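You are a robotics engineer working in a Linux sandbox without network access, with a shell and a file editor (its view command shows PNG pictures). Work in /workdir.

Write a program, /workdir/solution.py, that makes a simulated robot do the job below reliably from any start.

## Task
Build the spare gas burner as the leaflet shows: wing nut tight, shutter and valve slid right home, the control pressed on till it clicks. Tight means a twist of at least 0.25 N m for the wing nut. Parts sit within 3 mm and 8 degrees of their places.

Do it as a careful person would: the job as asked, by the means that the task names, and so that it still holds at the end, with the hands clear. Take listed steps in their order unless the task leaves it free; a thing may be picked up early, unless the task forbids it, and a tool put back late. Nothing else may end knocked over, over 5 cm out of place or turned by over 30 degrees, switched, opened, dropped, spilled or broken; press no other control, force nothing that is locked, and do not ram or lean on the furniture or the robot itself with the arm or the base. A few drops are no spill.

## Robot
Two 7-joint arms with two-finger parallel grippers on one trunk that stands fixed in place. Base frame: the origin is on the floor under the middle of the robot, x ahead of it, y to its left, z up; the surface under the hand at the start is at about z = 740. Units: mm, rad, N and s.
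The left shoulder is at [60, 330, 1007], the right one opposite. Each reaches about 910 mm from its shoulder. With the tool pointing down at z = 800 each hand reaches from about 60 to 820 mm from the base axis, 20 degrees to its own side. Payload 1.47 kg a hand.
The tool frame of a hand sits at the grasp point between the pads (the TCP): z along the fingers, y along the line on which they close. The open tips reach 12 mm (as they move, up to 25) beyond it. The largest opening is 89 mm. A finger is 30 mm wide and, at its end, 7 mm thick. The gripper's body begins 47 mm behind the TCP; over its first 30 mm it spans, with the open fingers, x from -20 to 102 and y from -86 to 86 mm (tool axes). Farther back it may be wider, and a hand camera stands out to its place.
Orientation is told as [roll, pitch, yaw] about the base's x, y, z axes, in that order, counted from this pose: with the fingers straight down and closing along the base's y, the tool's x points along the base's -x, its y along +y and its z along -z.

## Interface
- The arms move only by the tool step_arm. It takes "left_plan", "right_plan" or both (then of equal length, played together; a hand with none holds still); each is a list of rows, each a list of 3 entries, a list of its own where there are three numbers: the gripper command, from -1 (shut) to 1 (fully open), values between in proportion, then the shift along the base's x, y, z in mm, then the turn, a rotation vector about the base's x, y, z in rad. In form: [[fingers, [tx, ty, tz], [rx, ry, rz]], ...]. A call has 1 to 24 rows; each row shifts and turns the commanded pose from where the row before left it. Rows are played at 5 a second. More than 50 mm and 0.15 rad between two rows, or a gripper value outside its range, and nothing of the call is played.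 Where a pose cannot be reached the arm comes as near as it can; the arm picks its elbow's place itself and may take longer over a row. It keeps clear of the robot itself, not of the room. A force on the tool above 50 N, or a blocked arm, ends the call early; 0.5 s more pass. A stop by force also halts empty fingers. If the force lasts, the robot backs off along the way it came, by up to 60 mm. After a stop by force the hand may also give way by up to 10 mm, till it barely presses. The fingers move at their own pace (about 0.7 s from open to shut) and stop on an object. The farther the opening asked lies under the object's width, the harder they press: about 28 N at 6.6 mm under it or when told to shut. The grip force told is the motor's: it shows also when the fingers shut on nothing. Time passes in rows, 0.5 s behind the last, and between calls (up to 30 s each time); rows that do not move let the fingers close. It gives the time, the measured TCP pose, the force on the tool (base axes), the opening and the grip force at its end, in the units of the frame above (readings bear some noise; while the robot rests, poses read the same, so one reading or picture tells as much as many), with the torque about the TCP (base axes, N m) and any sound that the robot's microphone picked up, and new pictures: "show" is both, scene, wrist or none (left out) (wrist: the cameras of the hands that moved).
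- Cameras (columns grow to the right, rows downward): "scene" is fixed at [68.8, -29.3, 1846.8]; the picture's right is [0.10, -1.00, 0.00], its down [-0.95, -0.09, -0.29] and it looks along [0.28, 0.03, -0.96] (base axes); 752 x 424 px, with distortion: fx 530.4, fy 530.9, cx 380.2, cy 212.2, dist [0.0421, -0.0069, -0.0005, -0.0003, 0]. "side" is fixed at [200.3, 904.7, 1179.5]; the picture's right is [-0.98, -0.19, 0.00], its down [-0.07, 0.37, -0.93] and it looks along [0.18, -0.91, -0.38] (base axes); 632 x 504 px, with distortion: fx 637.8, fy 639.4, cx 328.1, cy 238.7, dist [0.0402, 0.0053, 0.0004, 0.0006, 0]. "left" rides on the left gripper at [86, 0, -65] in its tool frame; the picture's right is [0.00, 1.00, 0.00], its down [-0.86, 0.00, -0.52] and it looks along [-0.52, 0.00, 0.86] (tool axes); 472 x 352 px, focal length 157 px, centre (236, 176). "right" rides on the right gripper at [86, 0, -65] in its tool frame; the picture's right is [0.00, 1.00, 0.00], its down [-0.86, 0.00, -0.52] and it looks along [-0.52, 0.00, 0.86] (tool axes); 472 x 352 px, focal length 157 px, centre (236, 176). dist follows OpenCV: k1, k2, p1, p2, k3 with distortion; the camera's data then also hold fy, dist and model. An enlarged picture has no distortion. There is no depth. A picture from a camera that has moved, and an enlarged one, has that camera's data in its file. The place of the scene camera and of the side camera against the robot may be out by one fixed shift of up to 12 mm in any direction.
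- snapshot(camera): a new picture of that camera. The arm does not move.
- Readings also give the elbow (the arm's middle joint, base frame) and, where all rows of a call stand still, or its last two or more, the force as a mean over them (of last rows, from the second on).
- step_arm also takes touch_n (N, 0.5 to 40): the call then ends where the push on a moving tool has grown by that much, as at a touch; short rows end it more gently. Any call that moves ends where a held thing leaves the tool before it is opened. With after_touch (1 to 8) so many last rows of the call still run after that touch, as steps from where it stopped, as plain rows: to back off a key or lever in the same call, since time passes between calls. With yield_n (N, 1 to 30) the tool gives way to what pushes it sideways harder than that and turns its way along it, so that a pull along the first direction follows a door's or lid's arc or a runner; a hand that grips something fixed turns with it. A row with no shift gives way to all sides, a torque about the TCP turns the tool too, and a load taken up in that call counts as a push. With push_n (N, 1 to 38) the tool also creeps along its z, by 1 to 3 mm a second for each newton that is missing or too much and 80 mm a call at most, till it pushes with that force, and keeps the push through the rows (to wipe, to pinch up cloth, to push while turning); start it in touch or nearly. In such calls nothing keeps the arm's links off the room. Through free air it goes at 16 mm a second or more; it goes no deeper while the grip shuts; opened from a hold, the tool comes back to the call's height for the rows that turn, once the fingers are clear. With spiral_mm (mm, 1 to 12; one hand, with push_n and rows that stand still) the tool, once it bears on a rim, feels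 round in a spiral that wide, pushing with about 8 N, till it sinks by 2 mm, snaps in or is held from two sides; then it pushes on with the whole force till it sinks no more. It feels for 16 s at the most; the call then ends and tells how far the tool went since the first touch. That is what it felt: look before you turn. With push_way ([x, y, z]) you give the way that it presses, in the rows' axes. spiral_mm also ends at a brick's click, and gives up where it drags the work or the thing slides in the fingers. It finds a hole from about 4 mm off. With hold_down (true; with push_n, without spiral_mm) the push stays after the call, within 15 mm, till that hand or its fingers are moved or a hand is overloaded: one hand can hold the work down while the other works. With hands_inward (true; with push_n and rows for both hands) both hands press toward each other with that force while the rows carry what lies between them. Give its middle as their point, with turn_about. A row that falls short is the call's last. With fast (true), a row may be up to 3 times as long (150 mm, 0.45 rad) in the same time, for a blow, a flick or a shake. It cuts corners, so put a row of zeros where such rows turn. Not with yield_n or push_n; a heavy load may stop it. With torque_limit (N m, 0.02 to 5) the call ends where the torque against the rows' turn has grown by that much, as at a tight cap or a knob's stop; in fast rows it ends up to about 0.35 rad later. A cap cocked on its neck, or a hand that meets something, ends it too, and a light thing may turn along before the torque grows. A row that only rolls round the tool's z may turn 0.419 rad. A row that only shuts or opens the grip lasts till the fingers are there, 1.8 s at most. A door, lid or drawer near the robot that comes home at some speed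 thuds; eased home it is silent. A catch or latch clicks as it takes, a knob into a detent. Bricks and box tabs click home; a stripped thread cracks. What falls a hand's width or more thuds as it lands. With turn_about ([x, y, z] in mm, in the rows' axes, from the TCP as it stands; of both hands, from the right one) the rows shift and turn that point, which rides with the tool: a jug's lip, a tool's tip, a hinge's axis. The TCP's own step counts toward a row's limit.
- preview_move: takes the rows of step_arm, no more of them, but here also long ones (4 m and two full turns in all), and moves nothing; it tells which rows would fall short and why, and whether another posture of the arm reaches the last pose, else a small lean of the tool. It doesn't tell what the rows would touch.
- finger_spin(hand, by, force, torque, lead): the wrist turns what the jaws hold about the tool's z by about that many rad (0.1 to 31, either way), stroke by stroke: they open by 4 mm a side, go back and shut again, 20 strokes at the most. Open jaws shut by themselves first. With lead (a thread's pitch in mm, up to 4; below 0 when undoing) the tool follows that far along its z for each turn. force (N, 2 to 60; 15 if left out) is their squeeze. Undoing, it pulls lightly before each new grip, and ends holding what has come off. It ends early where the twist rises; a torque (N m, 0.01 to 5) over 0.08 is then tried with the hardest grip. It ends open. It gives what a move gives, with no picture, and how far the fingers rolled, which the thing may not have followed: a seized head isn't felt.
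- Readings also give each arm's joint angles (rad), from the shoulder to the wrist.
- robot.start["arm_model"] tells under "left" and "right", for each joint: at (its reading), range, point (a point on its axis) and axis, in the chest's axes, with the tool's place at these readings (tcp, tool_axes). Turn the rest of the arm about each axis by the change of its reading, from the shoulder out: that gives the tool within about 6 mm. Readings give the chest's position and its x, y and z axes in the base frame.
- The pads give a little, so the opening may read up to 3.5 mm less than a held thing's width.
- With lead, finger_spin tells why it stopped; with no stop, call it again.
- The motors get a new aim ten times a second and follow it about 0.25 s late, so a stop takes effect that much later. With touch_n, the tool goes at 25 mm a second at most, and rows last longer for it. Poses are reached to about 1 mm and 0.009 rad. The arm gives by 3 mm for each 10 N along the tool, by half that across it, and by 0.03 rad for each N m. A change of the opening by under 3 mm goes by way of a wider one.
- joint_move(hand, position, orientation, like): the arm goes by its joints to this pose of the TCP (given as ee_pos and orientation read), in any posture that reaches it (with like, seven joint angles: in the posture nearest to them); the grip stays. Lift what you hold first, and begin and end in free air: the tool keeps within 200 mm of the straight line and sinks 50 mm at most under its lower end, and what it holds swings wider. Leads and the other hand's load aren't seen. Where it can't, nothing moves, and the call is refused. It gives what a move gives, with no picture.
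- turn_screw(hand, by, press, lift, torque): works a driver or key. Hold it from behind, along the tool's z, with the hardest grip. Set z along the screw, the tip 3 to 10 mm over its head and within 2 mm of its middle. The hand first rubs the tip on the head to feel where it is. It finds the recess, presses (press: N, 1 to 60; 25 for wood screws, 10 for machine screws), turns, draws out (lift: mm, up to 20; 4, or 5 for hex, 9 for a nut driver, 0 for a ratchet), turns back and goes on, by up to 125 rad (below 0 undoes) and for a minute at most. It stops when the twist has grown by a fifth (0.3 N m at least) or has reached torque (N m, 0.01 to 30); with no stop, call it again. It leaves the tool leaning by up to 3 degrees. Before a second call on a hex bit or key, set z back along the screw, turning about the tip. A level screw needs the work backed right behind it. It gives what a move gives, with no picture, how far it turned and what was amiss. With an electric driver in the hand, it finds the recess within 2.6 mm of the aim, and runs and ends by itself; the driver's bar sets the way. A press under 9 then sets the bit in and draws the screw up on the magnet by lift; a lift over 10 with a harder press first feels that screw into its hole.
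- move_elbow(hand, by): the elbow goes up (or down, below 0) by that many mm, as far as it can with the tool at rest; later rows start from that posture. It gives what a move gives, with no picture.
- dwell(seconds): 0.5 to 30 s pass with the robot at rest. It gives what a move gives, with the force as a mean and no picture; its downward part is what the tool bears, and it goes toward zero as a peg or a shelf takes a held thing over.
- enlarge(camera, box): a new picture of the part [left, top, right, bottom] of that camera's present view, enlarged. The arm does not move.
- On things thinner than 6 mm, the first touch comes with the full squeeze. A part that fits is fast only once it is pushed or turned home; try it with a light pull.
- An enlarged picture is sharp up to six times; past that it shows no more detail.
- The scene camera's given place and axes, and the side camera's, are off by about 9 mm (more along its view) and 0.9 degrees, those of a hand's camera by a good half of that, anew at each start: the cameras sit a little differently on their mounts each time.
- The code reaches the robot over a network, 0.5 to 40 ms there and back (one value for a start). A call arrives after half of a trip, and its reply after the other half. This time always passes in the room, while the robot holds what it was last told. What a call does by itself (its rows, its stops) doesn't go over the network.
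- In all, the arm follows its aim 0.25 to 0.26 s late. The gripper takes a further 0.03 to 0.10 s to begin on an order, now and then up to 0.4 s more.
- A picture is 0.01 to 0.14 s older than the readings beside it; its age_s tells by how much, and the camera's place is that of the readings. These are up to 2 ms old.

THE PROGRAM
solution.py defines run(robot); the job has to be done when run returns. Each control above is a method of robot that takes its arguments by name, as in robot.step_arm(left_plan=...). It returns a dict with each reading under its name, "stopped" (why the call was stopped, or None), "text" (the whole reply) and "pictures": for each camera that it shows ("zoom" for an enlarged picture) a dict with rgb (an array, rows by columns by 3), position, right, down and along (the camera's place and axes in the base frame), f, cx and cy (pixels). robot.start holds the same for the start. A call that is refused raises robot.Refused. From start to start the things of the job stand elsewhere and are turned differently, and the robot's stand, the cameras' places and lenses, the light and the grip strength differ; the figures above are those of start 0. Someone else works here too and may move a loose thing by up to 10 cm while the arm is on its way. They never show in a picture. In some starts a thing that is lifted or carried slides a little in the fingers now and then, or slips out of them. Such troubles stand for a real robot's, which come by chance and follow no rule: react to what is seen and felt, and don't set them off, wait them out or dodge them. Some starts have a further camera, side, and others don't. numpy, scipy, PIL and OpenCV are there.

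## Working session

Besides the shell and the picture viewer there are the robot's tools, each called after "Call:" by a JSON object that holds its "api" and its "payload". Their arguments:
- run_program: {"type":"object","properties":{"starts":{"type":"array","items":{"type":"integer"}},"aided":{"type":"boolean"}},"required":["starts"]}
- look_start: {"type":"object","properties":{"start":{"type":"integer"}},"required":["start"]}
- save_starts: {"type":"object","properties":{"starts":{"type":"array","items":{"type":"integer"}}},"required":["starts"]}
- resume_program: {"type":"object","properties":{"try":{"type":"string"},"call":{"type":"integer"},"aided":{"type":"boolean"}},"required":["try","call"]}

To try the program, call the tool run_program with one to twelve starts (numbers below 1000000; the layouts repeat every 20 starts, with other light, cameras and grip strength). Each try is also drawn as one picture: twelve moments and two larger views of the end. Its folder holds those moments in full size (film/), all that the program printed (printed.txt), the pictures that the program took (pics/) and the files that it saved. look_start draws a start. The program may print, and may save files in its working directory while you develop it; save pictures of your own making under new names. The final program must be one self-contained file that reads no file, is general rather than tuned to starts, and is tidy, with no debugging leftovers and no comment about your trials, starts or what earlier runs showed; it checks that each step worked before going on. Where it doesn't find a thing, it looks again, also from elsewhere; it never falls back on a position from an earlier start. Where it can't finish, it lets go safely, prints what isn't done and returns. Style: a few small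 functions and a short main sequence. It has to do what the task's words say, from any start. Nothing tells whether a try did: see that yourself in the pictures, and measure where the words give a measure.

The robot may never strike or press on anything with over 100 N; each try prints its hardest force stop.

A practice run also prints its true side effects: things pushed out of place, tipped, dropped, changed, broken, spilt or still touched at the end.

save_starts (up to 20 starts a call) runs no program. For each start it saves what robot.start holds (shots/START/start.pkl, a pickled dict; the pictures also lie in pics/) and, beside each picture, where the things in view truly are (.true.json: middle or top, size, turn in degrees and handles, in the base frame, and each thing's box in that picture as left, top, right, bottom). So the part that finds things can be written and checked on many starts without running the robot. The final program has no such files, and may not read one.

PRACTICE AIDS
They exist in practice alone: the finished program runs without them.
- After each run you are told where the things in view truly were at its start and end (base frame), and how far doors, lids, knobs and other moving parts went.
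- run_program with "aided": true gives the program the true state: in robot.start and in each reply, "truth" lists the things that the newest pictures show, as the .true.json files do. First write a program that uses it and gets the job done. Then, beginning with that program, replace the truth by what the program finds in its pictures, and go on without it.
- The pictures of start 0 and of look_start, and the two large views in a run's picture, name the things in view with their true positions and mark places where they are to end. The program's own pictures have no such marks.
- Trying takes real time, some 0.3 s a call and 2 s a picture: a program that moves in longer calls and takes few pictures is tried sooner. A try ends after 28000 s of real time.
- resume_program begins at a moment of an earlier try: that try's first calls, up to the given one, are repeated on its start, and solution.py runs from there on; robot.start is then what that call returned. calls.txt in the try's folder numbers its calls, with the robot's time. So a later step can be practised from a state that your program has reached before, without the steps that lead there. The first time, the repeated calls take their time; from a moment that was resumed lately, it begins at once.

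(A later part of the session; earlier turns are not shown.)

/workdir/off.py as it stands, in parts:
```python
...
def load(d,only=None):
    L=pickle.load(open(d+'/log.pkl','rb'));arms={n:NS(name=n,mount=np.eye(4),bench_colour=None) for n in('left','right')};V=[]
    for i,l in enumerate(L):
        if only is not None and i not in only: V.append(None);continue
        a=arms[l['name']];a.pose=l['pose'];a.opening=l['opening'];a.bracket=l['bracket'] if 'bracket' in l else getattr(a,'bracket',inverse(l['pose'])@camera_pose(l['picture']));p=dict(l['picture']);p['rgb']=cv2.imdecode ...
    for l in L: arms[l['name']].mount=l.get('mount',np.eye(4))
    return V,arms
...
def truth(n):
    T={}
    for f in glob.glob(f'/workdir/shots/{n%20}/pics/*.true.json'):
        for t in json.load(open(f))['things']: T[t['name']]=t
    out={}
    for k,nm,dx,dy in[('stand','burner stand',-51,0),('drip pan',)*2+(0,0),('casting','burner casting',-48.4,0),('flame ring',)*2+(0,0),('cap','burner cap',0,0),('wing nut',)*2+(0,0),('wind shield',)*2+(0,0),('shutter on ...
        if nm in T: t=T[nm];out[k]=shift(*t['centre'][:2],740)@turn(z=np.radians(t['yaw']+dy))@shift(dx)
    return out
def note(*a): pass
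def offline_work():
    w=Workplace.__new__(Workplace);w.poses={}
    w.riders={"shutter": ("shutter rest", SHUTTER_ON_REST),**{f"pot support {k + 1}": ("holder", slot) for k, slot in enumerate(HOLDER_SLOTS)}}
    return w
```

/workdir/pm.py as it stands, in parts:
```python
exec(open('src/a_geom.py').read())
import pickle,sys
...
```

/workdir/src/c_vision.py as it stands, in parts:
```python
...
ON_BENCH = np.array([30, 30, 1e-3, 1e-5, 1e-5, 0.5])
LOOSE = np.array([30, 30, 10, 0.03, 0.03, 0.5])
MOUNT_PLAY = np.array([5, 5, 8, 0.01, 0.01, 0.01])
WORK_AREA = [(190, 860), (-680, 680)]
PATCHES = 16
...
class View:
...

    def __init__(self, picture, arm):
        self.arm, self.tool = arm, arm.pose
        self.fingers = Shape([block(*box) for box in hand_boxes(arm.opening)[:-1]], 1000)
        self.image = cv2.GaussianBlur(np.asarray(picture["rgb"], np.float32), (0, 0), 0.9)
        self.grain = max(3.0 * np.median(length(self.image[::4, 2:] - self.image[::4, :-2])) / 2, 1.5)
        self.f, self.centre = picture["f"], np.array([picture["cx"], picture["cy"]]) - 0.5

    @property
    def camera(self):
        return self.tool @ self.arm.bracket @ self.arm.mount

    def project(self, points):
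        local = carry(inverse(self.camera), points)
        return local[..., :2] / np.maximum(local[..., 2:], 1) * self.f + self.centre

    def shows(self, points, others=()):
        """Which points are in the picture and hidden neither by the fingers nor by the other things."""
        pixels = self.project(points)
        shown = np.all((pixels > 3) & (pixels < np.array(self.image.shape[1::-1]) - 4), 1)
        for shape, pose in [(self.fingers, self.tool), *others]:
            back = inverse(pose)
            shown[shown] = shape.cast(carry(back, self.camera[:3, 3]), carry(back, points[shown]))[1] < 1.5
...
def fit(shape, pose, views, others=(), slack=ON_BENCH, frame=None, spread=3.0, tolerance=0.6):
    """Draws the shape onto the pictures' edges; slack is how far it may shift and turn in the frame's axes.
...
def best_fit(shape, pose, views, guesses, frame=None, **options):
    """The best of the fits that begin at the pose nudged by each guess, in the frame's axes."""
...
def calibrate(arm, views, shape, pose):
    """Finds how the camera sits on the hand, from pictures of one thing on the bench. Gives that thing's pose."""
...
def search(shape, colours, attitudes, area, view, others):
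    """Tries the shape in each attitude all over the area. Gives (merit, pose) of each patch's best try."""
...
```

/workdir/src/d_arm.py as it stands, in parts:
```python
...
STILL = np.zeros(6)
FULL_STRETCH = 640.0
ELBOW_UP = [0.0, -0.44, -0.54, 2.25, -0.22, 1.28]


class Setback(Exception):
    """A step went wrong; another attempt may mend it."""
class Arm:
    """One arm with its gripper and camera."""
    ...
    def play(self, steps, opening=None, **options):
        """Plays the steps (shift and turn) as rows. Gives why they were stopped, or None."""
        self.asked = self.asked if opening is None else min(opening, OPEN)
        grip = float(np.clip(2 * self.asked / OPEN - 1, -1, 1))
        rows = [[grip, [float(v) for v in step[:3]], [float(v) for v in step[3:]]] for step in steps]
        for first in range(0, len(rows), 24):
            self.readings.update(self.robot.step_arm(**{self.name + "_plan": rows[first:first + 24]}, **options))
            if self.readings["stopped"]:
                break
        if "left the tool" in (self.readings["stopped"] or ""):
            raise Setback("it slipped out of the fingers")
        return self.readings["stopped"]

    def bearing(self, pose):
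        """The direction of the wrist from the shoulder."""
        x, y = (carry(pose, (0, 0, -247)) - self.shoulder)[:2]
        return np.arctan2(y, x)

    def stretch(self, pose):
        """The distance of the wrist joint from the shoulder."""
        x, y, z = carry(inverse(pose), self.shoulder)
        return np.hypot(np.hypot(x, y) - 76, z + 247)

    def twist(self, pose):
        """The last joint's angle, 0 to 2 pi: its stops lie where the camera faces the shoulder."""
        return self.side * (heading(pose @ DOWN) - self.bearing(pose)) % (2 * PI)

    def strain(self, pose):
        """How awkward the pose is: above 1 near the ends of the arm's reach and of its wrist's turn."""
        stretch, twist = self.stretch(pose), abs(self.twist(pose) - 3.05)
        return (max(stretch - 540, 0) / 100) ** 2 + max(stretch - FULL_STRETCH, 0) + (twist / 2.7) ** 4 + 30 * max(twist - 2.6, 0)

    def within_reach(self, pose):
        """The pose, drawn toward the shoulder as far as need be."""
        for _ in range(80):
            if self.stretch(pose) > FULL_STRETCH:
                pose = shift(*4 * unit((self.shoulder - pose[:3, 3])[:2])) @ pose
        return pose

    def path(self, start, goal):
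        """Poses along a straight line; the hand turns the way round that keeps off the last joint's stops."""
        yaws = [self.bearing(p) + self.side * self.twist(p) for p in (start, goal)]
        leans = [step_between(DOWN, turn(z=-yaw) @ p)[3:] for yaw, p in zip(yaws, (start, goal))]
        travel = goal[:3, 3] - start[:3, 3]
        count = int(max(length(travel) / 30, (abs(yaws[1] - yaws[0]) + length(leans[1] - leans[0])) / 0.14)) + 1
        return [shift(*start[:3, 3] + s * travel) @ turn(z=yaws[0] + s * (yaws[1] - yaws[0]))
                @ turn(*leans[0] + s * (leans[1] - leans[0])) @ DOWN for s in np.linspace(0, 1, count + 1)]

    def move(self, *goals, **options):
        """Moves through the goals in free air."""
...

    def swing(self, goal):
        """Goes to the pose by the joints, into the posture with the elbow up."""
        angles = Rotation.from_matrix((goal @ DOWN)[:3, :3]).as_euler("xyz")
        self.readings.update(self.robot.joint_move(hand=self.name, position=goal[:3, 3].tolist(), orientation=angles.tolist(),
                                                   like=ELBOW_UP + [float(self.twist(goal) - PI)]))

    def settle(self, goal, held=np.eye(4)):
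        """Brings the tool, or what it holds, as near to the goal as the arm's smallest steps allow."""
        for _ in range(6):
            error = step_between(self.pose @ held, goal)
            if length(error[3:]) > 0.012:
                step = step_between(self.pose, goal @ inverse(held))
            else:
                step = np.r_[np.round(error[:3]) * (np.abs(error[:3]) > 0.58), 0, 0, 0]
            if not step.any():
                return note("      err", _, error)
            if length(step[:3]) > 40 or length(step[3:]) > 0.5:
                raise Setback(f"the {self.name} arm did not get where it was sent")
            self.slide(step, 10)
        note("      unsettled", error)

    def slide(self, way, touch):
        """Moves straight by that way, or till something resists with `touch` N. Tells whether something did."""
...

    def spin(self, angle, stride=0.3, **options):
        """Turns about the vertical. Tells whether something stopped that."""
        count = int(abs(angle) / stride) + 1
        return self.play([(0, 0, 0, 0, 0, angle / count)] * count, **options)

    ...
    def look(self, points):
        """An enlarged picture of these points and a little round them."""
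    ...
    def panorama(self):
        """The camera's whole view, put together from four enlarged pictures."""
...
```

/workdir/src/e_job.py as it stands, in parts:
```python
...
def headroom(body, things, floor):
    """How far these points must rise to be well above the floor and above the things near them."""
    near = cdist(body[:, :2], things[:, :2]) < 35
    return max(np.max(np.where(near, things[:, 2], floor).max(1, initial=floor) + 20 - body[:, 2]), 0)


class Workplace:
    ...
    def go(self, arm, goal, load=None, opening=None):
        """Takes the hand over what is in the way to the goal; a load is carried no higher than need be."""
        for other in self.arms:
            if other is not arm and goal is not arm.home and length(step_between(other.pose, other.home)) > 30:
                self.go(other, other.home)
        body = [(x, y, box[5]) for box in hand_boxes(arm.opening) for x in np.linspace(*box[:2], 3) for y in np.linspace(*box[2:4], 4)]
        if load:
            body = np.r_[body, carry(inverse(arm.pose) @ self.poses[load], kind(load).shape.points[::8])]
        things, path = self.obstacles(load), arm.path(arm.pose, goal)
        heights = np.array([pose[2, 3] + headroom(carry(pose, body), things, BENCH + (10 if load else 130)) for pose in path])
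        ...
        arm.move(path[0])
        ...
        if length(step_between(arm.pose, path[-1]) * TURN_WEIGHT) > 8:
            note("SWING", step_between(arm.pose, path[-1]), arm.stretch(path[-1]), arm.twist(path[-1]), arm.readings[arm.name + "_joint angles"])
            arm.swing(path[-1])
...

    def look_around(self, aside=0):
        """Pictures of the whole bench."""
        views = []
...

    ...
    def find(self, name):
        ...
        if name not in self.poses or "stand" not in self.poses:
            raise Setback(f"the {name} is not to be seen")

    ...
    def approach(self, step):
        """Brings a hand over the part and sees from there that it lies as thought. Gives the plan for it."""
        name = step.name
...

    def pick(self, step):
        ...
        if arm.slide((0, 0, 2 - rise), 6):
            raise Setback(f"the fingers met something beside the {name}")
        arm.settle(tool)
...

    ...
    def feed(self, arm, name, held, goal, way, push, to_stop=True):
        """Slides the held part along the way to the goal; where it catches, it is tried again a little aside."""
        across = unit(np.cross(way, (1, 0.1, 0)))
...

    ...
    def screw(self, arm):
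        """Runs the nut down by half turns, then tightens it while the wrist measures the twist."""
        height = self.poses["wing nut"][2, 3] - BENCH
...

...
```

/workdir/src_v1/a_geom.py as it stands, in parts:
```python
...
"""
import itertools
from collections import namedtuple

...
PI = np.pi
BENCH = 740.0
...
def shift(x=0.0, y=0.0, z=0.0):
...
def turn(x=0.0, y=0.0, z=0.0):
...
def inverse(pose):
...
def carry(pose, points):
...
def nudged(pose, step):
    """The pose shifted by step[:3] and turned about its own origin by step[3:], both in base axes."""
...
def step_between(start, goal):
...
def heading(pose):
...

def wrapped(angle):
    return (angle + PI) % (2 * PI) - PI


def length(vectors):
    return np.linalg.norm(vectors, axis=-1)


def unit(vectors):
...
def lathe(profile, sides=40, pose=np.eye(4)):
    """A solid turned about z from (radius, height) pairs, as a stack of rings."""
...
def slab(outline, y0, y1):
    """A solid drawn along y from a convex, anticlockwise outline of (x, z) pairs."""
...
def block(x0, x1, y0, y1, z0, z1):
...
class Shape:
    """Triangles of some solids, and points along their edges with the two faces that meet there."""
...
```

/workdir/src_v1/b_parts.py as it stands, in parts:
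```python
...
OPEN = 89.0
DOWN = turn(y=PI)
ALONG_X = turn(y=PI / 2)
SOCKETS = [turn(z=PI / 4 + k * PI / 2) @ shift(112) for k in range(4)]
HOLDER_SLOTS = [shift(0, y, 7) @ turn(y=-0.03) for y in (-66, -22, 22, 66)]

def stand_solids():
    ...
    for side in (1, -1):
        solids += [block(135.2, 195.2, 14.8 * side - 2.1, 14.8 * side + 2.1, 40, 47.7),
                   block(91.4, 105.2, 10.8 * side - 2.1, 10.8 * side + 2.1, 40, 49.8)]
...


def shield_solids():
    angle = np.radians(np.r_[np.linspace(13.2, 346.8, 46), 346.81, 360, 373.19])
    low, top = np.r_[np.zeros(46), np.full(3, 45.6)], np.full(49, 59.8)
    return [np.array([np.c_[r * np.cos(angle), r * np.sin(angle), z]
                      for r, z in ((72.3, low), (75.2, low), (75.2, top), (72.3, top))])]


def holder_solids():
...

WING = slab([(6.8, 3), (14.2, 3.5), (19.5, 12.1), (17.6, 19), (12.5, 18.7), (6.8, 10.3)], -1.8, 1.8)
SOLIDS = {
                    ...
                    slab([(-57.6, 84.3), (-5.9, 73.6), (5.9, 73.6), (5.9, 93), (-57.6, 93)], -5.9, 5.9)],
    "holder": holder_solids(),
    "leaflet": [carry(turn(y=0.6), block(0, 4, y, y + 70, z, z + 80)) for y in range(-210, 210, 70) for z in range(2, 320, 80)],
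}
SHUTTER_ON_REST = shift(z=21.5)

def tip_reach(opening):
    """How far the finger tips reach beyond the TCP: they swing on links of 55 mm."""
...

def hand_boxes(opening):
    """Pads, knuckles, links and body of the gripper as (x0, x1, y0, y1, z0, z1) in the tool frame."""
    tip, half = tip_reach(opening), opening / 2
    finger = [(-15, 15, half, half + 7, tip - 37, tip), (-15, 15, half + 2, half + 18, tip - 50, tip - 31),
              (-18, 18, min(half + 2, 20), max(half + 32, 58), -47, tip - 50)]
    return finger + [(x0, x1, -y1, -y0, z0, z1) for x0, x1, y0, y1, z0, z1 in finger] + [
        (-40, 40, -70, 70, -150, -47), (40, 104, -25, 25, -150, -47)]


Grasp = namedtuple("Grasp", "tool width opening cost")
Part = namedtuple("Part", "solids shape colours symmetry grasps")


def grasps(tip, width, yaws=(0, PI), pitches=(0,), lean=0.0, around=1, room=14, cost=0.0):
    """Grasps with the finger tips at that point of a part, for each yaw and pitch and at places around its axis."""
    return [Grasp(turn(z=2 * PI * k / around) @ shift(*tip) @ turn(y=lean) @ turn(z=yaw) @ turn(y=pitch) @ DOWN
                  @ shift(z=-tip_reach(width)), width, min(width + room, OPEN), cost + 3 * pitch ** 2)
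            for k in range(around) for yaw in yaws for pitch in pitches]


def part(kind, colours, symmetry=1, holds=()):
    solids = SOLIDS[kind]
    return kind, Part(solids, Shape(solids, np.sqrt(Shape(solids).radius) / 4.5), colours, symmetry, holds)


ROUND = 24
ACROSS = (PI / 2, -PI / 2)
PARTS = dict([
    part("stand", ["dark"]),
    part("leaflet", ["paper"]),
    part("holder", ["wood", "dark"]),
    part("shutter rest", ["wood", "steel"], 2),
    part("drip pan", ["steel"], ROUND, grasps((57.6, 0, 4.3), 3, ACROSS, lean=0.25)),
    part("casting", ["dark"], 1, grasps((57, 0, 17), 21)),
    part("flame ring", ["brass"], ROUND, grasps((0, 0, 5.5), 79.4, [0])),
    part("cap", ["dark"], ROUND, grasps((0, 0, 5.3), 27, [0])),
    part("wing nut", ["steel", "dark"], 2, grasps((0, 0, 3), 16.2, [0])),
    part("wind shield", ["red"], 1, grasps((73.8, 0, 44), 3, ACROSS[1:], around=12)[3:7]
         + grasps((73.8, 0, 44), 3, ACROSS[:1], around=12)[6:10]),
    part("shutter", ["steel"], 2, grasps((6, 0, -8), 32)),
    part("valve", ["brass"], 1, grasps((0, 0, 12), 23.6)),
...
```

```bash
cd /workdir && cat > ed.py <<'E'
def sub(f,a,b):
    f='/workdir/'+f;s=open(f).read();assert s.count(a)==1,(f,a,s.count(a));open(f,'w').write(s.replace(a,b))
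def between(f,a,z,b):
    f='/workdir/'+f;s=open(f).read();i=s.index(a);j=s.index(z,i) if z else len(s);open(f,'w').write(s[:i]+b+s[j:])
E
python - <<'E'
from ed import *
f='src/b_parts.py'
sub(f,"shift(0, y, 7) @ turn(y=-0.03) for y in (-66, -22, 22, 66)","shift(0, y, 8) for y in (66, 22, -22, -66)")
sub(f,"14.8 * side - 2.1, 14.8 * side + 2.1, 40, 47.7","14.8 * side - 2.5, 14.8 * side + 2.5, 40, 47")
between(f,"WING = slab",'    "holder": holder_solids()','''WING = slab([(6.8, 3), (14, 3.3), (19.3, 11.4), (17.5, 18.4), (12.2, 18.6), (6.8, 10.3)], -1.9, 1.9)
SOLIDS = {
    "stand": stand_solids(),
    "drip pan": [lathe([(5, 0), (58.5, 0), (62.4, 13.9), (59.2, 13.9), (56.7, 2.8), (5, 2.8)], 48)],
    "casting": [lathe([(4.9, 13.5), (38, 13.5), (38, 39), (31.9, 39), (31.9, 17), (4.9, 17)]),
                lathe([(0, 36), (10.4, 36), (10.4, 104.4), (14.9, 109.4), (14.9, 113.6), (11.8, 113.6),
                       (11.8, 135.1), (0, 135.1)], 24, shift(z=26.7) @ ALONG_X),
                block(92.7, 104.3, -7.2, 7.2, 0, 17)],
    "flame ring": [lathe([(27.4, 0), (31, 0), (31, 5.8), (40, 5.8), (40, 17.1), (27.4, 17.1)])],
    "cap": [lathe([(4.9, 0), (41.3, 0), (41.3, 3), (14, 4), (14, 13.4), (4.9, 13.4)])],
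    "wing nut": [lathe([(4.6, 0), (8.2, 0), (8.2, 10.4), (4.6, 10.4)], 24), WING, carry(turn(z=PI), WING)],
    "wind shield": shield_solids(),
    "shutter": [lathe([(13.8, -9.9), (16.3, -9.9), (16.3, 9.9), (13.8, 9.9)], 32)],
    "shutter rest": [block(-20, 20, -20, 20, 0, 4), block(-20, 20, 11.5, 20, 4, 9.2), block(-20, 20, -20, -11.5, 4, 9.2)],
    "valve": [block(-15, 15, -11.8, 11.8, 0, 40),
              lathe([(0, 40), (7.8, 40), (7.8, 46.9), (3.45, 46.9), (3.45, 58.1), (2.4, 59), (0, 59)], 20),
              lathe([(0, -31.3), (2.9, -31.3), (5, -29.5), (5, -15), (0, -15)], 16, shift(z=28.2) @ ALONG_X),
              lathe([(0, 15), (6.8, 15), (6.8, 29.7), (0, 29.7)], 16, shift(z=28.2) @ ALONG_X)],
    "control": [lathe([(0, 0), (15.6, 0), (15.6, 12.4), (15.2, 12.4), (15.2, 15.6), (13, 18.1), (0, 18.1)], 32)],
    "pot support": [block(-6, 6, -6, 6, 0, 73), slab([(-57.6, 83.2), (-6, 73), (6, 73), (6, 92.5), (-57.6, 92.5)], -6, 6)],
''')
sub(f,"np.full(49, 59.8)","np.full(49, 60.2)")
sub(f,"((72.3, low), (75.2, low), (75.2, top), (72.3, top))","((72.5, low), (75.5, low), (75.5, top), (72.5, top))")
sub(f,"SHUTTER_ON_REST = shift(z=21.5)","SHUTTER_ON_REST = shift(z=21.4) @ ALONG_X")
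between(f,"def hand_boxes",None,'''def hand_boxes(opening):
    """Pads, knuckles, links, body, camera and wrist as (x0, x1, y0, y1, z0, z1) in the tool frame."""
    tip, half = tip_reach(opening), opening / 2
    finger = [(-15, 15, half, half + 7, tip - 37, tip), (-15, 15, half + 2, half + 18, tip - 50, tip - 31),
              (-18, 18, min(half + 2, 20), max(half + 32, 58), -47, tip - 50)]
    return finger + [(x0, x1, -y1, -y0, z0, z1) for x0, x1, y0, y1, z0, z1 in finger] + [
        (-40, 40, -70, 70, -150, -47), (40, 104, -25, 25, -150, -47), (-60, 60, -60, 60, -310, -150)]


@functools.cache
def hand_corners(opening):
    return np.array([corner for box in hand_boxes(opening) for corner in itertools.product(box[:2], box[2:4], box[4:])])


Grasp = namedtuple("Grasp", "tool width opening cost")
Part = namedtuple("Part", "solids shape colours spins grasps attitudes")


def grasps(point, width, yaws=(0, PI), pitches=(0,), lean=0.0, around=(0,), depth=0.0, aside=0.0, cost=0.0):
    """Grasps with the finger tips at that point of a part, or so much beyond and beside it."""
    return [Grasp(turn(z=place) @ shift(*point) @ turn(y=lean) @ turn(z=yaw) @ turn(y=pitch) @ DOWN
                  @ shift(aside * np.sign(pitch), 0, depth - tip_reach(width)), width, min(width + 14, OPEN), cost)
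            for place in around for yaw in yaws for pitch in pitches]


def part(name, colours, spins=(UPRIGHT,), holds=(), lies=(UPRIGHT,)):
    """spins are the turns that leave it looking the same; lies are the ways it can lie, the usual one first."""
    shape = Shape(SOLIDS[name], np.sqrt(Shape(SOLIDS[name]).radius) / 4.5)
    attitudes = [shift(z=BENCH - carry(way, shape.corners)[:, 2].min()) @ way for way in lies]
    return name, Part(SOLIDS[name], shape, colours, spins, holds, attitudes)


ROUND = [turn(z=k * PI / 12) for k in range(24)]
TWO_WAYS = ROUND[::12]
ACROSS, SLANTED = (PI / 2, -PI / 2), (PI / 4, -PI / 4)
SIDES = [turn(x=angle) for angle in ACROSS]
PARTS = dict([
    part("stand", ["dark"]),
    part("leaflet", ["paper"]),
    part("holder", ["wood", "dark"]),
    part("shutter rest", ["wood", "steel"], TWO_WAYS),
    part("drip pan", ["steel"], ROUND, grasps((57.8, 0, 4.3), 3.6, ACROSS, lean=0.235)),
    part("casting", ["dark"], holds=grasps((57, 0, 17), 20.8)),
    part("flame ring", ["brass"], ROUND, grasps((0, 0, 5.5), 79.6, [0])),
    part("cap", ["dark"], ROUND, grasps((0, 0, 5.5), 27.2, [0])),
    part("wing nut", ["steel", "dark"], TWO_WAYS, grasps((0, 0, 3), 16.5, [0])),
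    part("wind shield", ["red"], holds=[grasp for side in (1, -1) for grasp in grasps(
        (74, 0, 44), 3.6, [-side * PI / 2], around=side * np.radians([90, 120, 150, 180]))]),
    part("shutter", ["steel"], ROUND + [DOWN @ spin for spin in ROUND],
         grasps((0, 0, 6), 32.6, [0], ACROSS, depth=8) + grasps((0, 0, 5), 32.6, [0], SLANTED, depth=5, cost=1),
         [ALONG_X, UPRIGHT]),
    part("valve", ["brass"], lies=[UPRIGHT, *SIDES], holds=grasps((0, 0, 12), 23.8)
         + grasps((-0.8, 0, 28.2), 61, ACROSS, SLANTED, depth=7.4, aside=7.6, cost=1)
         + grasps((-0.8, 0, 28.2), 61, ACROSS, ACROSS, depth=8)),
    part("control", ["red", "dark"], ROUND, grasps((0, 0, 3), 31.3, [0])
         + grasps((0, 0, 13), 31, [0], SLANTED, depth=3.4, aside=-1.8, cost=1)
         + grasps((0, 0, 5), 31, [0], (0.75 * PI, -0.75 * PI), depth=3.4, aside=1.8, cost=1), [UPRIGHT, ALONG_X, DOWN]),
    part("pot support", ["dark"], lies=SIDES, holds=grasps((-25.8, 0, 88), 63.7, ACROSS, (0, 0.3, -0.3, 0.6, -0.6), depth=10)
         + grasps((-8, 0, 84), 12, [PI], (0, 0.3, -0.3, 0.55), depth=12, cost=1)
         + grasps((-25.8, 0, 87.8), 63.7, ACROSS, SLANTED, depth=3.4, aside=11.6, cost=1)
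         + grasps((0, 0, 54), 12, ACROSS, ACROSS, depth=4)),
])


def kind(name):
    return PARTS[name.rstrip(" 1234")]


def is_round(name):
    return len(kind(name).spins) >= len(ROUND)
''')
sub(f,"DOWN = turn(y=PI)\nALONG_X = turn(y=PI / 2)\n","UPRIGHT, DOWN, ALONG_X = np.eye(4), turn(y=PI), turn(y=PI / 2)\n")
f='src/a_geom.py'
sub(f,"import itertools\n","import contextlib\nimport functools\nimport itertools\n")
between(f,"def wrapped","def length",'''def spun_like(pose, other):
    """The pose turned about its own z to be most like the other."""
    return pose @ turn(z=heading(inverse(pose) @ other))


def apart(one, other):
    """How far two poses differ, a turn of 0.02 rad counting as 1 mm."""
    return length(step_between(one, other) * (1, 1, 1, 50, 50, 50))


''')
f='src/d_arm.py'
sub(f,"ELBOW_UP = [0.0, -0.44, -0.54, 2.25, -0.22, 1.28]\n","UPPER_ARM, FOREARM, WRIST_ASIDE, WRIST_BACK = 298.0, 351.0, 76.0, 247.0\n")
between(f,"    def bearing(self","    def within_reach",'''    def bearing(self, pose):
        """The direction of the wrist from the shoulder."""
        x, y = (carry(pose, (0, 0, -WRIST_BACK)) - self.shoulder)[:2]
        return np.arctan2(y, x)

    def posture(self, pose):
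        """The places of elbow and wrist joint at that pose, with the elbow up."""
        elbow, behind = self.shoulder, carry(pose, (0, 0, -WRIST_BACK))
        for _ in range(2):
            wrist = behind + WRIST_ASIDE * unit(pose[:3, :2] @ ((elbow - behind) @ pose[:3, :2]))
            span, way = length(wrist - self.shoulder), unit(wrist - self.shoulder)
            along = np.clip((UPPER_ARM ** 2 - FOREARM ** 2 + span ** 2) / (2 * span), -UPPER_ARM, UPPER_ARM)
            elbow = self.shoulder + along * way + np.sqrt(UPPER_ARM ** 2 - along ** 2) * unit((0, 0, 1) - way[2] * way)
        return elbow, wrist

    def stretch(self, pose):
        return length(self.posture(pose)[1] - self.shoulder)

    def twist(self, pose):
        """The last joint's angle, 0 to 2 pi: its stops lie where the camera faces the elbow."""
        x, y = (self.posture(pose)[0] - pose[:3, 3]) @ pose[:3, :2]
        return self.side * np.arctan2(y, x) % (2 * PI)

    def strain(self, pose):
        """How awkward the pose is: above 1 near the ends of the arm's reach and of its wrist's turn and bend."""
        elbow, wrist = self.posture(pose)
        stretch, twist = length(wrist - self.shoulder), abs(self.twist(pose) - 3.05)
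        bend = np.linalg.det([unit(wrist - elbow), pose[:3, 2], turn(z=self.bearing(pose))[:3, 1]])
        return ((max(stretch - 540, 0) / 100) ** 2 + max(stretch - FULL_STRETCH, 125 - stretch, 0) + (twist / 2.7) ** 4
                + 30 * max(twist - 2.6, 0) + 60 * max(0.15 - bend, 0) + 3 * (1 + pose[2, 2]))

''')
sub(f,"yaws = [self.bearing(p) + self.side * self.twist(p) for p in (start, goal)]","yaws = [self.yaw(start), self.yaw(goal)]")
sub(f,"    def path(self, start, goal):",'''    def yaw(self, pose):
        """The hand's turn about the vertical, counted so that it jumps only at the last joint's stops."""
        rough = self.bearing(pose) + self.side * self.twist(pose)
        rest = turn(z=-rough) @ pose @ DOWN
        return rough + np.arctan2(rest[1, 0] - rest[0, 1], rest[0, 0] + rest[1, 1])

    def path(self, start, goal):''')
between(f,"    def swing(self","    def settle",'''    def swing(self, goal):
        """Goes to the pose by the joints, into the posture with the elbow up, if there is a way."""
        angles = Rotation.from_matrix((goal @ DOWN)[:3, :3]).as_euler("xyz")
        like = [float(-self.side * self.bearing(goal)), 0.2, 0.0, 2.0, 0.0, 1.0, float(self.twist(goal) - PI)]
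        before = self.readings[self.name + "_joint angles"]  # dev
        with contextlib.suppress(self.robot.Refused):
            self.readings.update(self.robot.joint_move(hand=self.name, position=goal[:3, 3].tolist(),
                                                       orientation=angles.tolist(), like=like))
        note("swing", self.name, before, self.readings[self.name + "_joint angles"], like[0], like[6])

''')
sub(f,'''    @property
    def force(self):''','''    @property
    def wound(self):
        """Whether the shoulder has drifted toward a posture from which the arm cannot stretch."""
        return abs(self.readings[self.name + "_joint angles"][2]) > 0.8

    @property
    def force(self):''')
sub(f,"    def spin(self",'''    def lean(self, way, force):
        """Creeps along the way till the tool presses with that force."""
        for _ in range(6):
            if -self.force @ way < force:
                self.play([np.r_[way, 0, 0, 0], STILL, STILL])

    def spin(self''')
f='src/c_vision.py'
sub(f,"hand_boxes(arm.opening)[:-1]","hand_boxes(arm.opening)[:-2]")
sub(f,"MOUNT_PLAY =","TUMBLED = np.array([30, 30, 10, 0.3, 0.3, 0.5])\nMOUNT_PLAY =")
sub(f,"WORK_AREA = [(190, 860), (-680, 680)]","WORK_AREA = np.array([(190, 860), (-680, 680)])")
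E
git init -q . 2>/dev/null; rm src/e_job.py; cat > src/e_scene.py <<'E'


# ---------------------------------------------------------------- where things are

SUPPORTS = [f"pot support {k}" for k in (1, 2, 3, 4)]
SEARCH_ORDER = ["stand", "leaflet", "wind shield", "holder", "casting", "drip pan", "flame ring", "cap", "shutter rest",
                "valve", "control", "wing nut", "shutter", *SUPPORTS]
LOOK_ALIKES = {
    "wind shield": [(0, 0, 0, 0, 0, k * PI / 18) for k in range(36)],
    "valve": [STILL, (0, 0, 0, 0, 0, PI)],
    "holder": [(0, y, 0, 0, 0, 0) for y in (0, -44, 44)],
    "leaflet": [(0, y, 0, 0, 0, 0) for y in range(-150, 151, 15)],
}
SEEN, GLIMPSED = 0.4, 0.33


def best_views(views, shape, pose, count=2):
    """The pictures that show the place best; more of them for a large thing."""
    middle = carry(pose, shape.middle)
    return sorted(views, key=lambda view: length(carry(view.camera, (0, 0, 350)) - middle))[:count + int(shape.radius / 80)]


def ways_to_lie(name, attitudes, stride):
    """The attitudes, each at every turn about the vertical that looks different."""
    poses = []
    for attitude in attitudes:
        alike = sum(abs((attitude @ spin @ inverse(attitude))[2, 2] - 1) < 1e-6 for spin in kind(name).spins)
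        poses += [turn(z=yaw) @ attitude for yaw in np.arange(0, 2 * PI / alike - 0.1, stride)]
    return poses


class Scene:
    """Where each thing was last seen, what rides on what, and where else a handled part might be."""

    def __init__(self):
        self.poses, self.hints = {}, {}
        self.riders = {"shutter": ("shutter rest", SHUTTER_ON_REST),
                       **{name: ("holder", slot @ turn(y=-0.03)) for name, slot in zip(SUPPORTS, HOLDER_SLOTS)}}

    def load(self, name):
        """The thing and all that rides on it, with their poses in its frame."""
        return {name: UPRIGHT, **{rider: pose for rider, (base, pose) in self.riders.items() if base == name}}

    def remember(self, name, pose):
        self.poses.update({member: pose @ place for member, place in self.load(name).items()})

    def forget(self, name):
        self.riders.pop(name, None)
        for member in self.load(name):
            self.poses.pop(member, None)

    def frame(self, base):
        return self.poses[base] if base else UPRIGHT

    def middle(self, name):
        return carry(self.poses[name], kind(name).shape.middle)

    def corners(self, name):
        return carry(self.poses[name], kind(name).shape.corners)

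    def obstacles(self, but):
        return np.concatenate([np.zeros((0, 3))] + [carry(pose, kind(name).shape.points[::2])
                                                    for name, pose in self.poses.items() if name != but])

    def near(self, point, radius, but=None):
        """The shapes and poses of the things that are near enough to hide something at that point."""
        return [(kind(name).shape, pose) for name, pose in self.poses.items()
                if name != but and length(self.corners(name) - point).min() < radius + 60]

    def refit(self, name, views, guesses=(STILL,), **options):
        """Corrects the thing's pose from the pictures. Gives the share of its edges that they bear out."""
        shape, before = kind(name).shape, self.poses[name]
        others = self.near(self.middle(name), shape.radius, name)
        pose, score = best_fit(shape, before, views, guesses, others=others, **options)
        note("fit", name, pose, score, views, before)
        if score > SEEN:
            self.remember(name, spun_like(pose, before) if is_round(name) else pose)
        return score

    def candidates(self, name, solids, views, area):
        """The likeliest poses of a thing on the bench, with their merits."""
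        attitudes = ways_to_lie(name, kind(name).attitudes[:None if name in self.hints else 1], PI / 18)
        if name == "leaflet":
            attitudes = [turn(z=yaw) @ attitudes[0] for yaw in np.arange(-0.2, 0.21, 0.04)]
            area = self.poses["stand"][:2, 3:] + [(180, 440), (-350, 350)]
        coarse = Shape(solids, kind(name).shape.radius / 14)
        known = [(kind(other).shape, pose) for other, pose in self.poses.items()]
        tries = [found for view in views for found in search(coarse, kind(name).colours, attitudes, area, view, known)]
        return sorted(tries, key=lambda found: -found[0])[:10]

    def locate(self, name, views, area=WORK_AREA, least=GLIMPSED):
        """Seeks a thing in the pictures, apart from those that are known."""
        solids = [carry(pose, solid) for member, pose in self.load(name).items() for solid in kind(member).solids]
        shape, close = Shape(solids, kind(name).shape.radius / 25), area is not WORK_AREA

        def fitted(pose, guesses=(STILL,)):
            middle = carry(pose, shape.middle)
            options = dict(others=self.near(middle, shape.radius), spread=max(5, shape.radius / 25), tolerance=1.2,
                           slack=TUMBLED if close and name in self.hints else ON_BENCH, frame=shift(*middle))
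            chosen = best_views(views, shape, pose, 4 if close else 2)
            return max((fit(shape, pose @ nudged(UPRIGHT, guess), chosen, **options) for guess in guesses), key=lambda f: f[1])

        tries = self.candidates(name, solids, views, area) + [(0.7, pose) for pose in self.hints.get(name, [])]
        if tries:
            merit, pose, _ = max(((merit, *fitted(pose)) for merit, pose in tries), key=lambda f: f[0] + (1 + 3 * close) * f[2])
            pose, score = fitted(pose, LOOK_ALIKES.get(name, [STILL]))
            note("locate", name, float(merit), float(score), carry(pose, shape.middle), pose[2, :3], [v.no for v in views][0])
            if score > least:
                self.remember(name, pose)

    def take_stock(self, views, area=WORK_AREA, wanted=None):
        """Checks that the things in the area are where they were last seen, and seeks those that are not."""
        for name in [name for name in self.poses if name not in self.riders and name != wanted]:
            if np.all(np.abs(self.middle(name)[:2] - area.mean(1)) < np.ptp(area, axis=1) / 2):
                if self.refit(name, best_views(views, kind(name).shape, self.poses[name]), tolerance=1.2) < GLIMPSED:
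                    self.forget(name)
        if wanted in self.poses:
            self.hints.setdefault(wanted, []).append(self.poses[wanted])
            self.forget(wanted)
        for name in SEARCH_ORDER:
            if name not in self.poses and name not in self.riders and (name == "stand" or "stand" in self.poses):
                self.locate(name, views, area)

    def offset(self, place):
        """How far the part's middle is from where it belongs, in the axes of its base, and the angle that it is off."""
        shape, pose = kind(place.name).shape, inverse(self.frame(place.base)) @ self.poses[place.name]
        turned = [pose @ spin for spin in kind(place.name).spins]
        if len(turned) > 1:
            turned = [spun_like(one, place.seat) for one in turned]
        return (carry(pose, shape.middle) - carry(place.seat, shape.middle),
                min(length(step_between(place.seat, one)[3:]) for one in turned))

    def seated(self, place):
        away, angle = self.offset(place)
        note("seated", place.name, away, float(np.degrees(angle)))
        return length(away) < 3 and angle < np.radians(7)

    def started(self, place):
        """Whether the part is already on the last stretch of its way in."""
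        (away, angle), way = self.offset(place), np.array(place.route[-1])
        return angle < 0.2 and length(away - way * np.clip(away @ way / (way @ way), -0.2, 0.9)) < 4
E
cat > src/f_plan.py <<'E'


# ---------------------------------------------------------------- planning

# A place: the part, what it goes on, its pose there, the offsets by which it comes in, the push that it may
# need (N), and how far short of the pose it may come to rest when pushed.
Place = namedtuple("Place", "name base seat route push short")
Plan = namedtuple("Plan", "arm grasp origin goal")
STEPS = [
    Place("drip pan", "stand", shift(z=40), [(0, 0, 79)], 4, 2),
    Place("casting", "stand", shift(z=43), [(0, 0, 62)], 8, 2),
    Place("flame ring", "stand", shift(z=76), [(0, 0, 8)], 5, 1.6),
    Place("cap", "stand", shift(z=93), [(0, 0, 26)], 5, 2),
    Place("wing nut", "stand", shift(z=106.8), [(0, 0, 12)], 4, 8.6),
    Place("wind shield", "stand", shift(z=40), [(0, 0, 43)], 5, 2.5),
    Place("shutter", "stand", shift(123.5, 0, 69) @ ALONG_X, [(25, 0, 0.7)], 6, 2.5),
    Place("valve", "stand", shift(150.3, 0, 40), [(22, 0, 10), (22, 0, 0)], 9, 2.5),
    Place("control", "stand", shift(150.3, 0, 87.3), [(0, 0, 14)], 4, 7),
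] + [Place(name, "stand", socket @ shift(z=42), [(0, 0, 31)], 6, 3) for name, socket in zip(SUPPORTS, SOCKETS)]
EASY, DETOUR, HOPELESS = 5.0, 4.0, 60.0


def gap(tool, opening, points):
    """The least distance between the hand and the points."""
    boxes = np.array(hand_boxes(opening))
    local = carry(inverse(tool), points)
    local = local[(length(local[:, :2]) < 125) & (local[:, 2] < 40), None]
    return np.maximum(boxes[:, ::2] - local, local - boxes[:, 1::2]).max(2).min(initial=50)


def effort(scene, place, arm, grasp, obstacles):
    """How hard it is to hold the part so at that place; and the place, with the part spun the easiest way."""
    options = [(HOPELESS, place)]
    for spin in kind(place.name).spins:
        tool = scene.frame(place.base) @ place.seat @ spin @ grasp.tool
        if tool[2, 2] < -0.5 and carry(tool, hand_corners(grasp.width))[:, 2].min() > BENCH - 1.5:
            strain = max(arm.strain(tool), arm.strain(shift(z=place.route[0][2] + 12) @ tool))
            if strain < min(cost for cost, _ in options):
                room = gap(tool, grasp.opening, obstacles)
                options.append((strain + (max(12 - room, 0) / 10) ** 3 + 3 * max(-room, 0) + grasp.cost / 2,
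                                place._replace(seat=place.seat @ spin)))
    return min(options, key=lambda option: option[0])


def resting_places(scene, name, obstacles):
    """Free places where the part could be set down, to be taken anew or by the other hand."""
    shape = kind(name).shape
    spots = np.array(list(itertools.product(range(290, 700, 15), range(-480, 481, 15))))
    room = np.minimum(cdist(spots, obstacles[:, :2]).min(1) - shape.radius, 70)
    places = []
    for wish in (scene.middle(name)[:2], (420, 0), (480, 250), (480, -250)):
        best = np.argmax(room - length(spots - wish) / 5)
        if room[best] > 8:
            places += [Place(name, None, shift(*spots[best] - carry(way, shape.middle)[:2]) @ way, [(0, 0, 6)], 4, 4)
                       for way in ways_to_lie(name, kind(name).attitudes, PI / 4)]
    if name in SUPPORTS and "holder" in scene.poses:
        for slot, spin in itertools.product(HOLDER_SLOTS, ROUND[::6]):
            head = carry(scene.poses["holder"] @ slot @ spin, shape.points[shape.points[:, 2] > 60])
            if cdist(head, obstacles).min() > 10:
                places.append(Place(name, "holder", slot @ spin, [(0, 0, 35)], 5, 4))
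    return places


def make_plan(scene, arms, step):
    """The hand, grasp and goal of the part's next move: to its seat, or to where it can be taken better."""
    holds, obstacles = list(itertools.product(arms, kind(step.name).grasps)), scene.obstacles(step.name)
    origin = Place(step.name, None, scene.poses[step.name], [(0, 0, 35 if step.name in SUPPORTS else 6)], 4, 4)

    def weigh(places):
        options = [[effort(scene, place, *hold, obstacles) for hold in holds] for place in places]
        costs = np.array([[cost for cost, _ in row] for row in options])
        moves = (costs[:, None] + costs).min(2) + DETOUR
        to_go = np.r_[moves[:-1, -1], 0]
        for _ in range(3):
            to_go = np.minimum(to_go, (moves + to_go).min(1))
        goal = 1 + np.argmin(moves[0, 1:] + to_go[1:])
        hold = np.argmin(costs[0] + costs[goal])
        note("plan", step.name, holds[hold][0].name, hold % len(kind(step.name).grasps), costs[0, hold], costs[goal, hold], to_go[goal], places[goal].base)
        return moves[0, goal] - DETOUR, to_go[goal], Plan(*holds[hold], options[0][hold][1], options[goal][hold][1])

    cost, rest, plan = weigh([origin, step])
    if cost > EASY and not scene.started(step):
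        cost, rest, plan = weigh([origin, *resting_places(scene, step.name, obstacles), step])
    if cost + rest >= HOPELESS:
        raise Setback("no hand can take it as it lies")
    return plan
E
cat > src/g_job.py <<'E'


# ---------------------------------------------------------------- the work

ATTEMPTS = 9
TIGHT = 0.42
WINGS = grasps((0, 0, 11.8), 3.8, [0])[0]
ON_STUD = np.array([0.02, 0.02, 3, 1e-4, 1e-4, 0.5])
IN_FINGERS = np.array([2.0, 1.0, 2.0, 0.05, 0.1, 0.05])
SLIDES = np.array([STILL] + [sign * row for row in np.diag([2.5, 2, 2.5, 0, 0.06, 0])[[0, 1, 2, 4]] for sign in (1, -1)])


def headroom(body, things, floor):
    """How far these points must rise to be well above the floor and above the things near them."""
    near = cdist(body[:, :2], things[:, :2]) < 35
    return max(np.max(np.where(near, things[:, 2], floor).max(1, initial=floor) + 20 - body[:, 2]), 0)


class Fitter:
    """Works with both arms, one at a time."""

    def __init__(self, robot):
        readings = dict(robot.start)
        self.arms = [Arm(robot, readings, name) for name in ("left", "right")]
        self.scene, self.troubles = Scene(), (Setback, robot.Refused)

    def travel(self, arm, goal, load=None, opening=None):
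        """Takes the hand over what is in the way to the goal; a load is carried no higher than need be."""
        body = hand_corners(round(arm.opening))
        if load:
            body = np.r_[body, carry(inverse(arm.pose) @ self.scene.poses[load], kind(load).shape.points[::8])]
        things, path = self.scene.obstacles(load), arm.path(arm.pose, goal)
        heights = [pose[2, 3] + headroom(carry(pose, body), things, BENCH + (10 if load else 130)) for pose in path]
        heights = maximum_filter1d(heights, 3)
        heights = np.minimum(np.maximum.accumulate(heights), np.maximum.accumulate(heights[::-1])[::-1])
        path = [arm.within_reach(shift(z=height - pose[2, 3]) @ pose) for height, pose in zip(heights, path)]
        arm.move(path[0])
        arm.move(*path[1:], opening=opening)
        if not load and (arm.wound or apart(arm.pose, path[-1]) > 12):
            arm.swing(path[-1])
        if apart(arm.pose, path[-1]) > 12:
            note("SHORT", step_between(arm.pose, path[-1]), arm.stretch(path[-1]), arm.twist(path[-1]), arm.readings[arm.name + "_joint angles"])
            raise Setback(f"the {arm.name} arm did not get where it was sent")
        arm.move(goal, touch_n=8)

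    def park(self, arm):
        if apart(arm.pose, arm.home) > 30:
            with contextlib.suppress(Setback):
                self.travel(arm, arm.home)
            arm.swing(arm.home)

    def go(self, arm, goal, load=None, opening=None):
        """Travels to the goal, once the other arm is out of the way."""
        self.park(self.arms[arm is self.arms[0]])
        self.travel(arm, goal, load, opening)

    def look_around(self, ahead=0, aside=0):
        """Pictures of the whole bench."""
        views = []
        for arm, y in itertools.product(self.arms, (410, 190, -30)):
            pose = shift(470 + ahead, (y + aside) * arm.side, BENCH + 285 - max(ahead, 0) / 2)
            self.go(arm, arm.within_reach(pose @ turn(z=arm.side * PI / 2) @ DOWN), opening=OPEN)
            views.append(arm.panorama())
        return views

    def look_from_all_sides(self, arm, middle, points):
        """Four pictures of the points, with the hand turning over their middle."""
        above, views = shift(*middle[:2], BENCH + 190), []
        for twist, aside in ((0.8, 60), (2.3, -10), (3.8, 60), (5.3, -10))[::1 if arm.twist(arm.pose) < PI else -1]:
            pose = above @ turn(z=arm.bearing(above @ DOWN) + arm.side * twist) @ shift(aside) @ DOWN
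            while gap(pose, OPEN, self.scene.obstacles(None)) < 15 and pose[0, 3] > 300:
                pose = shift(-15, 0, 3) @ pose
            self.go(arm, arm.within_reach(pose), opening=OPEN)
            views.append(arm.look(points))
        return views

    def get_ready(self):
        """Finds the stand, learns from it how the cameras sit on the hands, and finds all else."""
        scene = self.scene
        for arm in self.arms:
            arm.swing(arm.home)
        for offset in SURVEYS:
            if "stand" not in scene.poses:
                views = self.look_around(*offset)
                scene.locate("stand", views, least=0.15)
        if "stand" not in scene.poses:
            raise Setback("the stand is not to be seen")
        for arm in self.arms[::-1]:
            sides = self.look_from_all_sides(arm, carry(scene.poses["stand"], (25, 0, 0)), scene.corners("stand"))
            scene.poses["stand"], score = calibrate(arm, sides, kind("stand").shape, scene.poses["stand"])
            note("fit", "stand", scene.poses["stand"], score, sides, scene.poses["stand"])
            note("camera", arm.name, step_between(np.eye(4), arm.mount))
        scene.take_stock(views)

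    def look_closely(self, name, spot):
        """Seeks the part anew round that spot, however it may lie."""
        arm, area = self.arms[int(spot[1] < 0)], np.add.outer(spot[:2], (-135, 135))
        box = list(itertools.product(*area, [BENCH + 10]))
        self.scene.take_stock(self.look_from_all_sides(arm, spot, box), area, name)

    def find(self, name):
        """Looks all over the bench, from other places each time, till the part and the stand are known."""
        scene = self.scene
        for offset in SURVEYS:
            if not {name, "stand"} <= set(scene.poses):
                scene.take_stock(self.look_around(*offset))
                if name in scene.poses and name in scene.hints:
                    self.look_closely(name, scene.middle(name))
        if not {name, "stand"} <= set(scene.poses):
            raise Lost(f"the {name} is not to be seen")

    def approach(self, step):
        """Brings a hand over the part and sees from there that it lies as thought. Gives the plan for it."""
        scene, name = self.scene, step.name
        for _ in range(3):
            plan = arm, grasp, origin, _ = make_plan(scene, self.arms, step)
            scene.poses[name] = origin.seat
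            self.go(arm, arm.within_reach(origin.seat @ grasp.tool @ shift(z=-65)), opening=grasp.opening)
            if scene.refit(name, [arm.look(scene.corners(name))], LOOK_ALIKES.get(name, [STILL])[:2], spread=4) < SEEN:
                break
            if apart(origin.seat, scene.poses[name]) < 6:
                return plan._replace(origin=origin._replace(seat=scene.poses[name]))
        raise Setback("it is not where it was seen before")

    def grip(self, plan):
        """Closes the fingers on the part. Gives its pose in the tool's frame."""
        arm, grasp, origin, _ = plan
        tool = origin.seat @ grasp.tool
        tool = shift(z=max(BENCH + 1 - carry(tool, hand_corners(grasp.width))[:, 2].min(), 0)) @ tool
        between = carry(inverse(grasp.tool), kind(origin.name).shape.points)
        back = tip_reach(grasp.width) + 6 - between[length(between[:, :2]) < 50, 2].min()
        arm.move(tool @ shift(z=-back), touch_n=6)
        arm.settle(tool @ shift(z=-back))
        if arm.slide((back - 2) * tool[:3, 2], 6):
            raise Setback("the fingers met something")
        arm.settle(tool)
        arm.play([STILL], 0)
        note("grip", arm.opening, arm.force, arm.readings[arm.name + "_joint angles"], arm.twist(arm.pose) - PI)
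        if abs(arm.opening - grasp.width - 0.3) > 2.4:
            arm.play([STILL], grasp.opening)
            raise Setback("the fingers did not close on it as they should")
        return inverse(tool) @ origin.seat

    def regard(self, arm, name, held):
        """Sees how the part sits in the fingers now."""
        self.scene.poses[name] = arm.pose @ held
        for scale in (1, 4):
            view = arm.look(self.scene.corners(name))
            if self.scene.refit(name, [view], scale * SLIDES, slack=IN_FINGERS, frame=arm.pose @ shift(z=15)) > 0.68:
                break
        return inverse(arm.pose) @ self.scene.poses[name]

    def bring(self, arm, held, origin, goal):
        """Lifts the part and carries it to where its way in begins."""
        scene, name = self.scene, goal.name
        arm.move(shift(z=origin.route[0][2] + 6) @ arm.pose, touch_n=15)
        scene.poses[name] = arm.pose @ held
        entry = shift(*goal.route[0]) @ goal.seat
        self.go(arm, scene.frame(goal.base) @ shift(z=12) @ entry @ inverse(held), name)
        note("carried", arm.opening, arm.force, arm.readings[arm.name + "_joint angles"], arm.twist(arm.pose) - PI)
        held = self.regard(arm, name, held)
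        if goal.base and scene.refit(goal.base, [arm.look(scene.corners(goal.base))], tolerance=0.9) < GLIMPSED:
            scene.forget(goal.base)
            raise Setback(f"the {goal.base} is not where it was")
        arm.settle(scene.frame(goal.base) @ entry, held)
        return held

    def feed(self, arm, held, place, goal, way):
        """Slides the held part along the way to the goal; where it catches, it is tried again a little aside."""
        across = unit(np.cross(way, (1, 0.1, 0.1)))
        for k in range(16):
            short = max(step_between(arm.pose @ held, goal)[:3] @ way, 0) + 2 * (k > 0)
            aside = 0.6 * np.sqrt(k) * turn(*2.4 * k * way)[:3, :3] @ across
            arm.settle(shift(*aside - short * way) @ goal, held)
            stop = arm.slide(way * (short + 3 + place.push / 3), place.push)
            note("after", step_between(arm.pose @ held, goal), arm.force, bool(stop))
            held = self.regard(arm, place.name, held)
            if step_between(arm.pose @ held, goal)[:3] @ way < place.short:
                return held
        arm.slide(-way * max(length(place.route[-1]) - short, 3), 15)
        raise Setback("it does not go in")

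    def put_in(self, arm, held, place, offsets):
        """Feeds the part from each of these offsets to the next, and then to its seat."""
        poses = [self.scene.frame(place.base) @ shift(*offset) @ place.seat for offset in (*offsets, (0, 0, 0))]
        for start, goal in itertools.pairwise(poses):
            way = unit(goal[:3, 3] - start[:3, 3])
            if place.name == "valve" and abs(way[2]) < 0.5:
                goal = shift(z=(arm.pose @ held)[2, 3] + 0.9 - goal[2, 3]) @ goal
            held = self.feed(arm, held, place, goal, way)
        return held

    def take_wings(self, arm, height):
        """Pinches the wings of the nut on the stud, with the wrist wound back. Gives the nut's height."""
        scene = self.scene
        nut = scene.poses["wing nut"] = spun_like(scene.poses["stand"] @ shift(z=height), scene.poses["wing nut"])
        tool = min((nut @ spin @ WINGS.tool for spin in TWO_WAYS), key=lambda t: abs(3.05 + arm.side - arm.twist(t)))
        arm.play([STILL], 52)
        arm.spin(arm.side * (arm.twist(tool) - arm.twist(arm.pose)), 0.4)
        guesses = [(0, 0, 0, 0, 0, angle) for angle in (0, 0.3, -0.3)]
        if scene.refit("wing nut", [arm.look(scene.corners("wing nut"))], guesses, slack=ON_STUD) < SEEN:
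            raise Setback("it is not on the stud")
        arm.settle(scene.poses["wing nut"] @ inverse(nut) @ tool)
        arm.play([STILL], 0)
        return scene.poses["wing nut"][2, 3] - BENCH

    def screw(self, arm):
        """Runs the nut down by half turns, then tightens it while the wrist measures the twist."""
        height = self.scene.poses["wing nut"][2, 3] - BENCH
        for _ in range(30):
            held = inverse(arm.pose) @ self.scene.poses["wing nut"]
            room = arm.twist(arm.pose) - 0.45 if arm.side > 0 else 2 * PI - 0.6 - arm.twist(arm.pose)
            stop = arm.spin(-min(room, PI), torque_limit=0.15, **({"push_n": 3} if height > 112 else {}))
            note("stroke", round(room, 2), height, arm.force, arm.torque, arm.opening)
            twists = [0, 0]
            while stop and len(twists) < 16 and np.mean(twists[-2:]) < TIGHT:
                arm.play([(0, 0, 0, 0, 0, -0.05), STILL, STILL])
                twists.append(arm.torque)
            note("tighten", twists[2:])
            self.scene.poses["wing nut"] = arm.pose @ held
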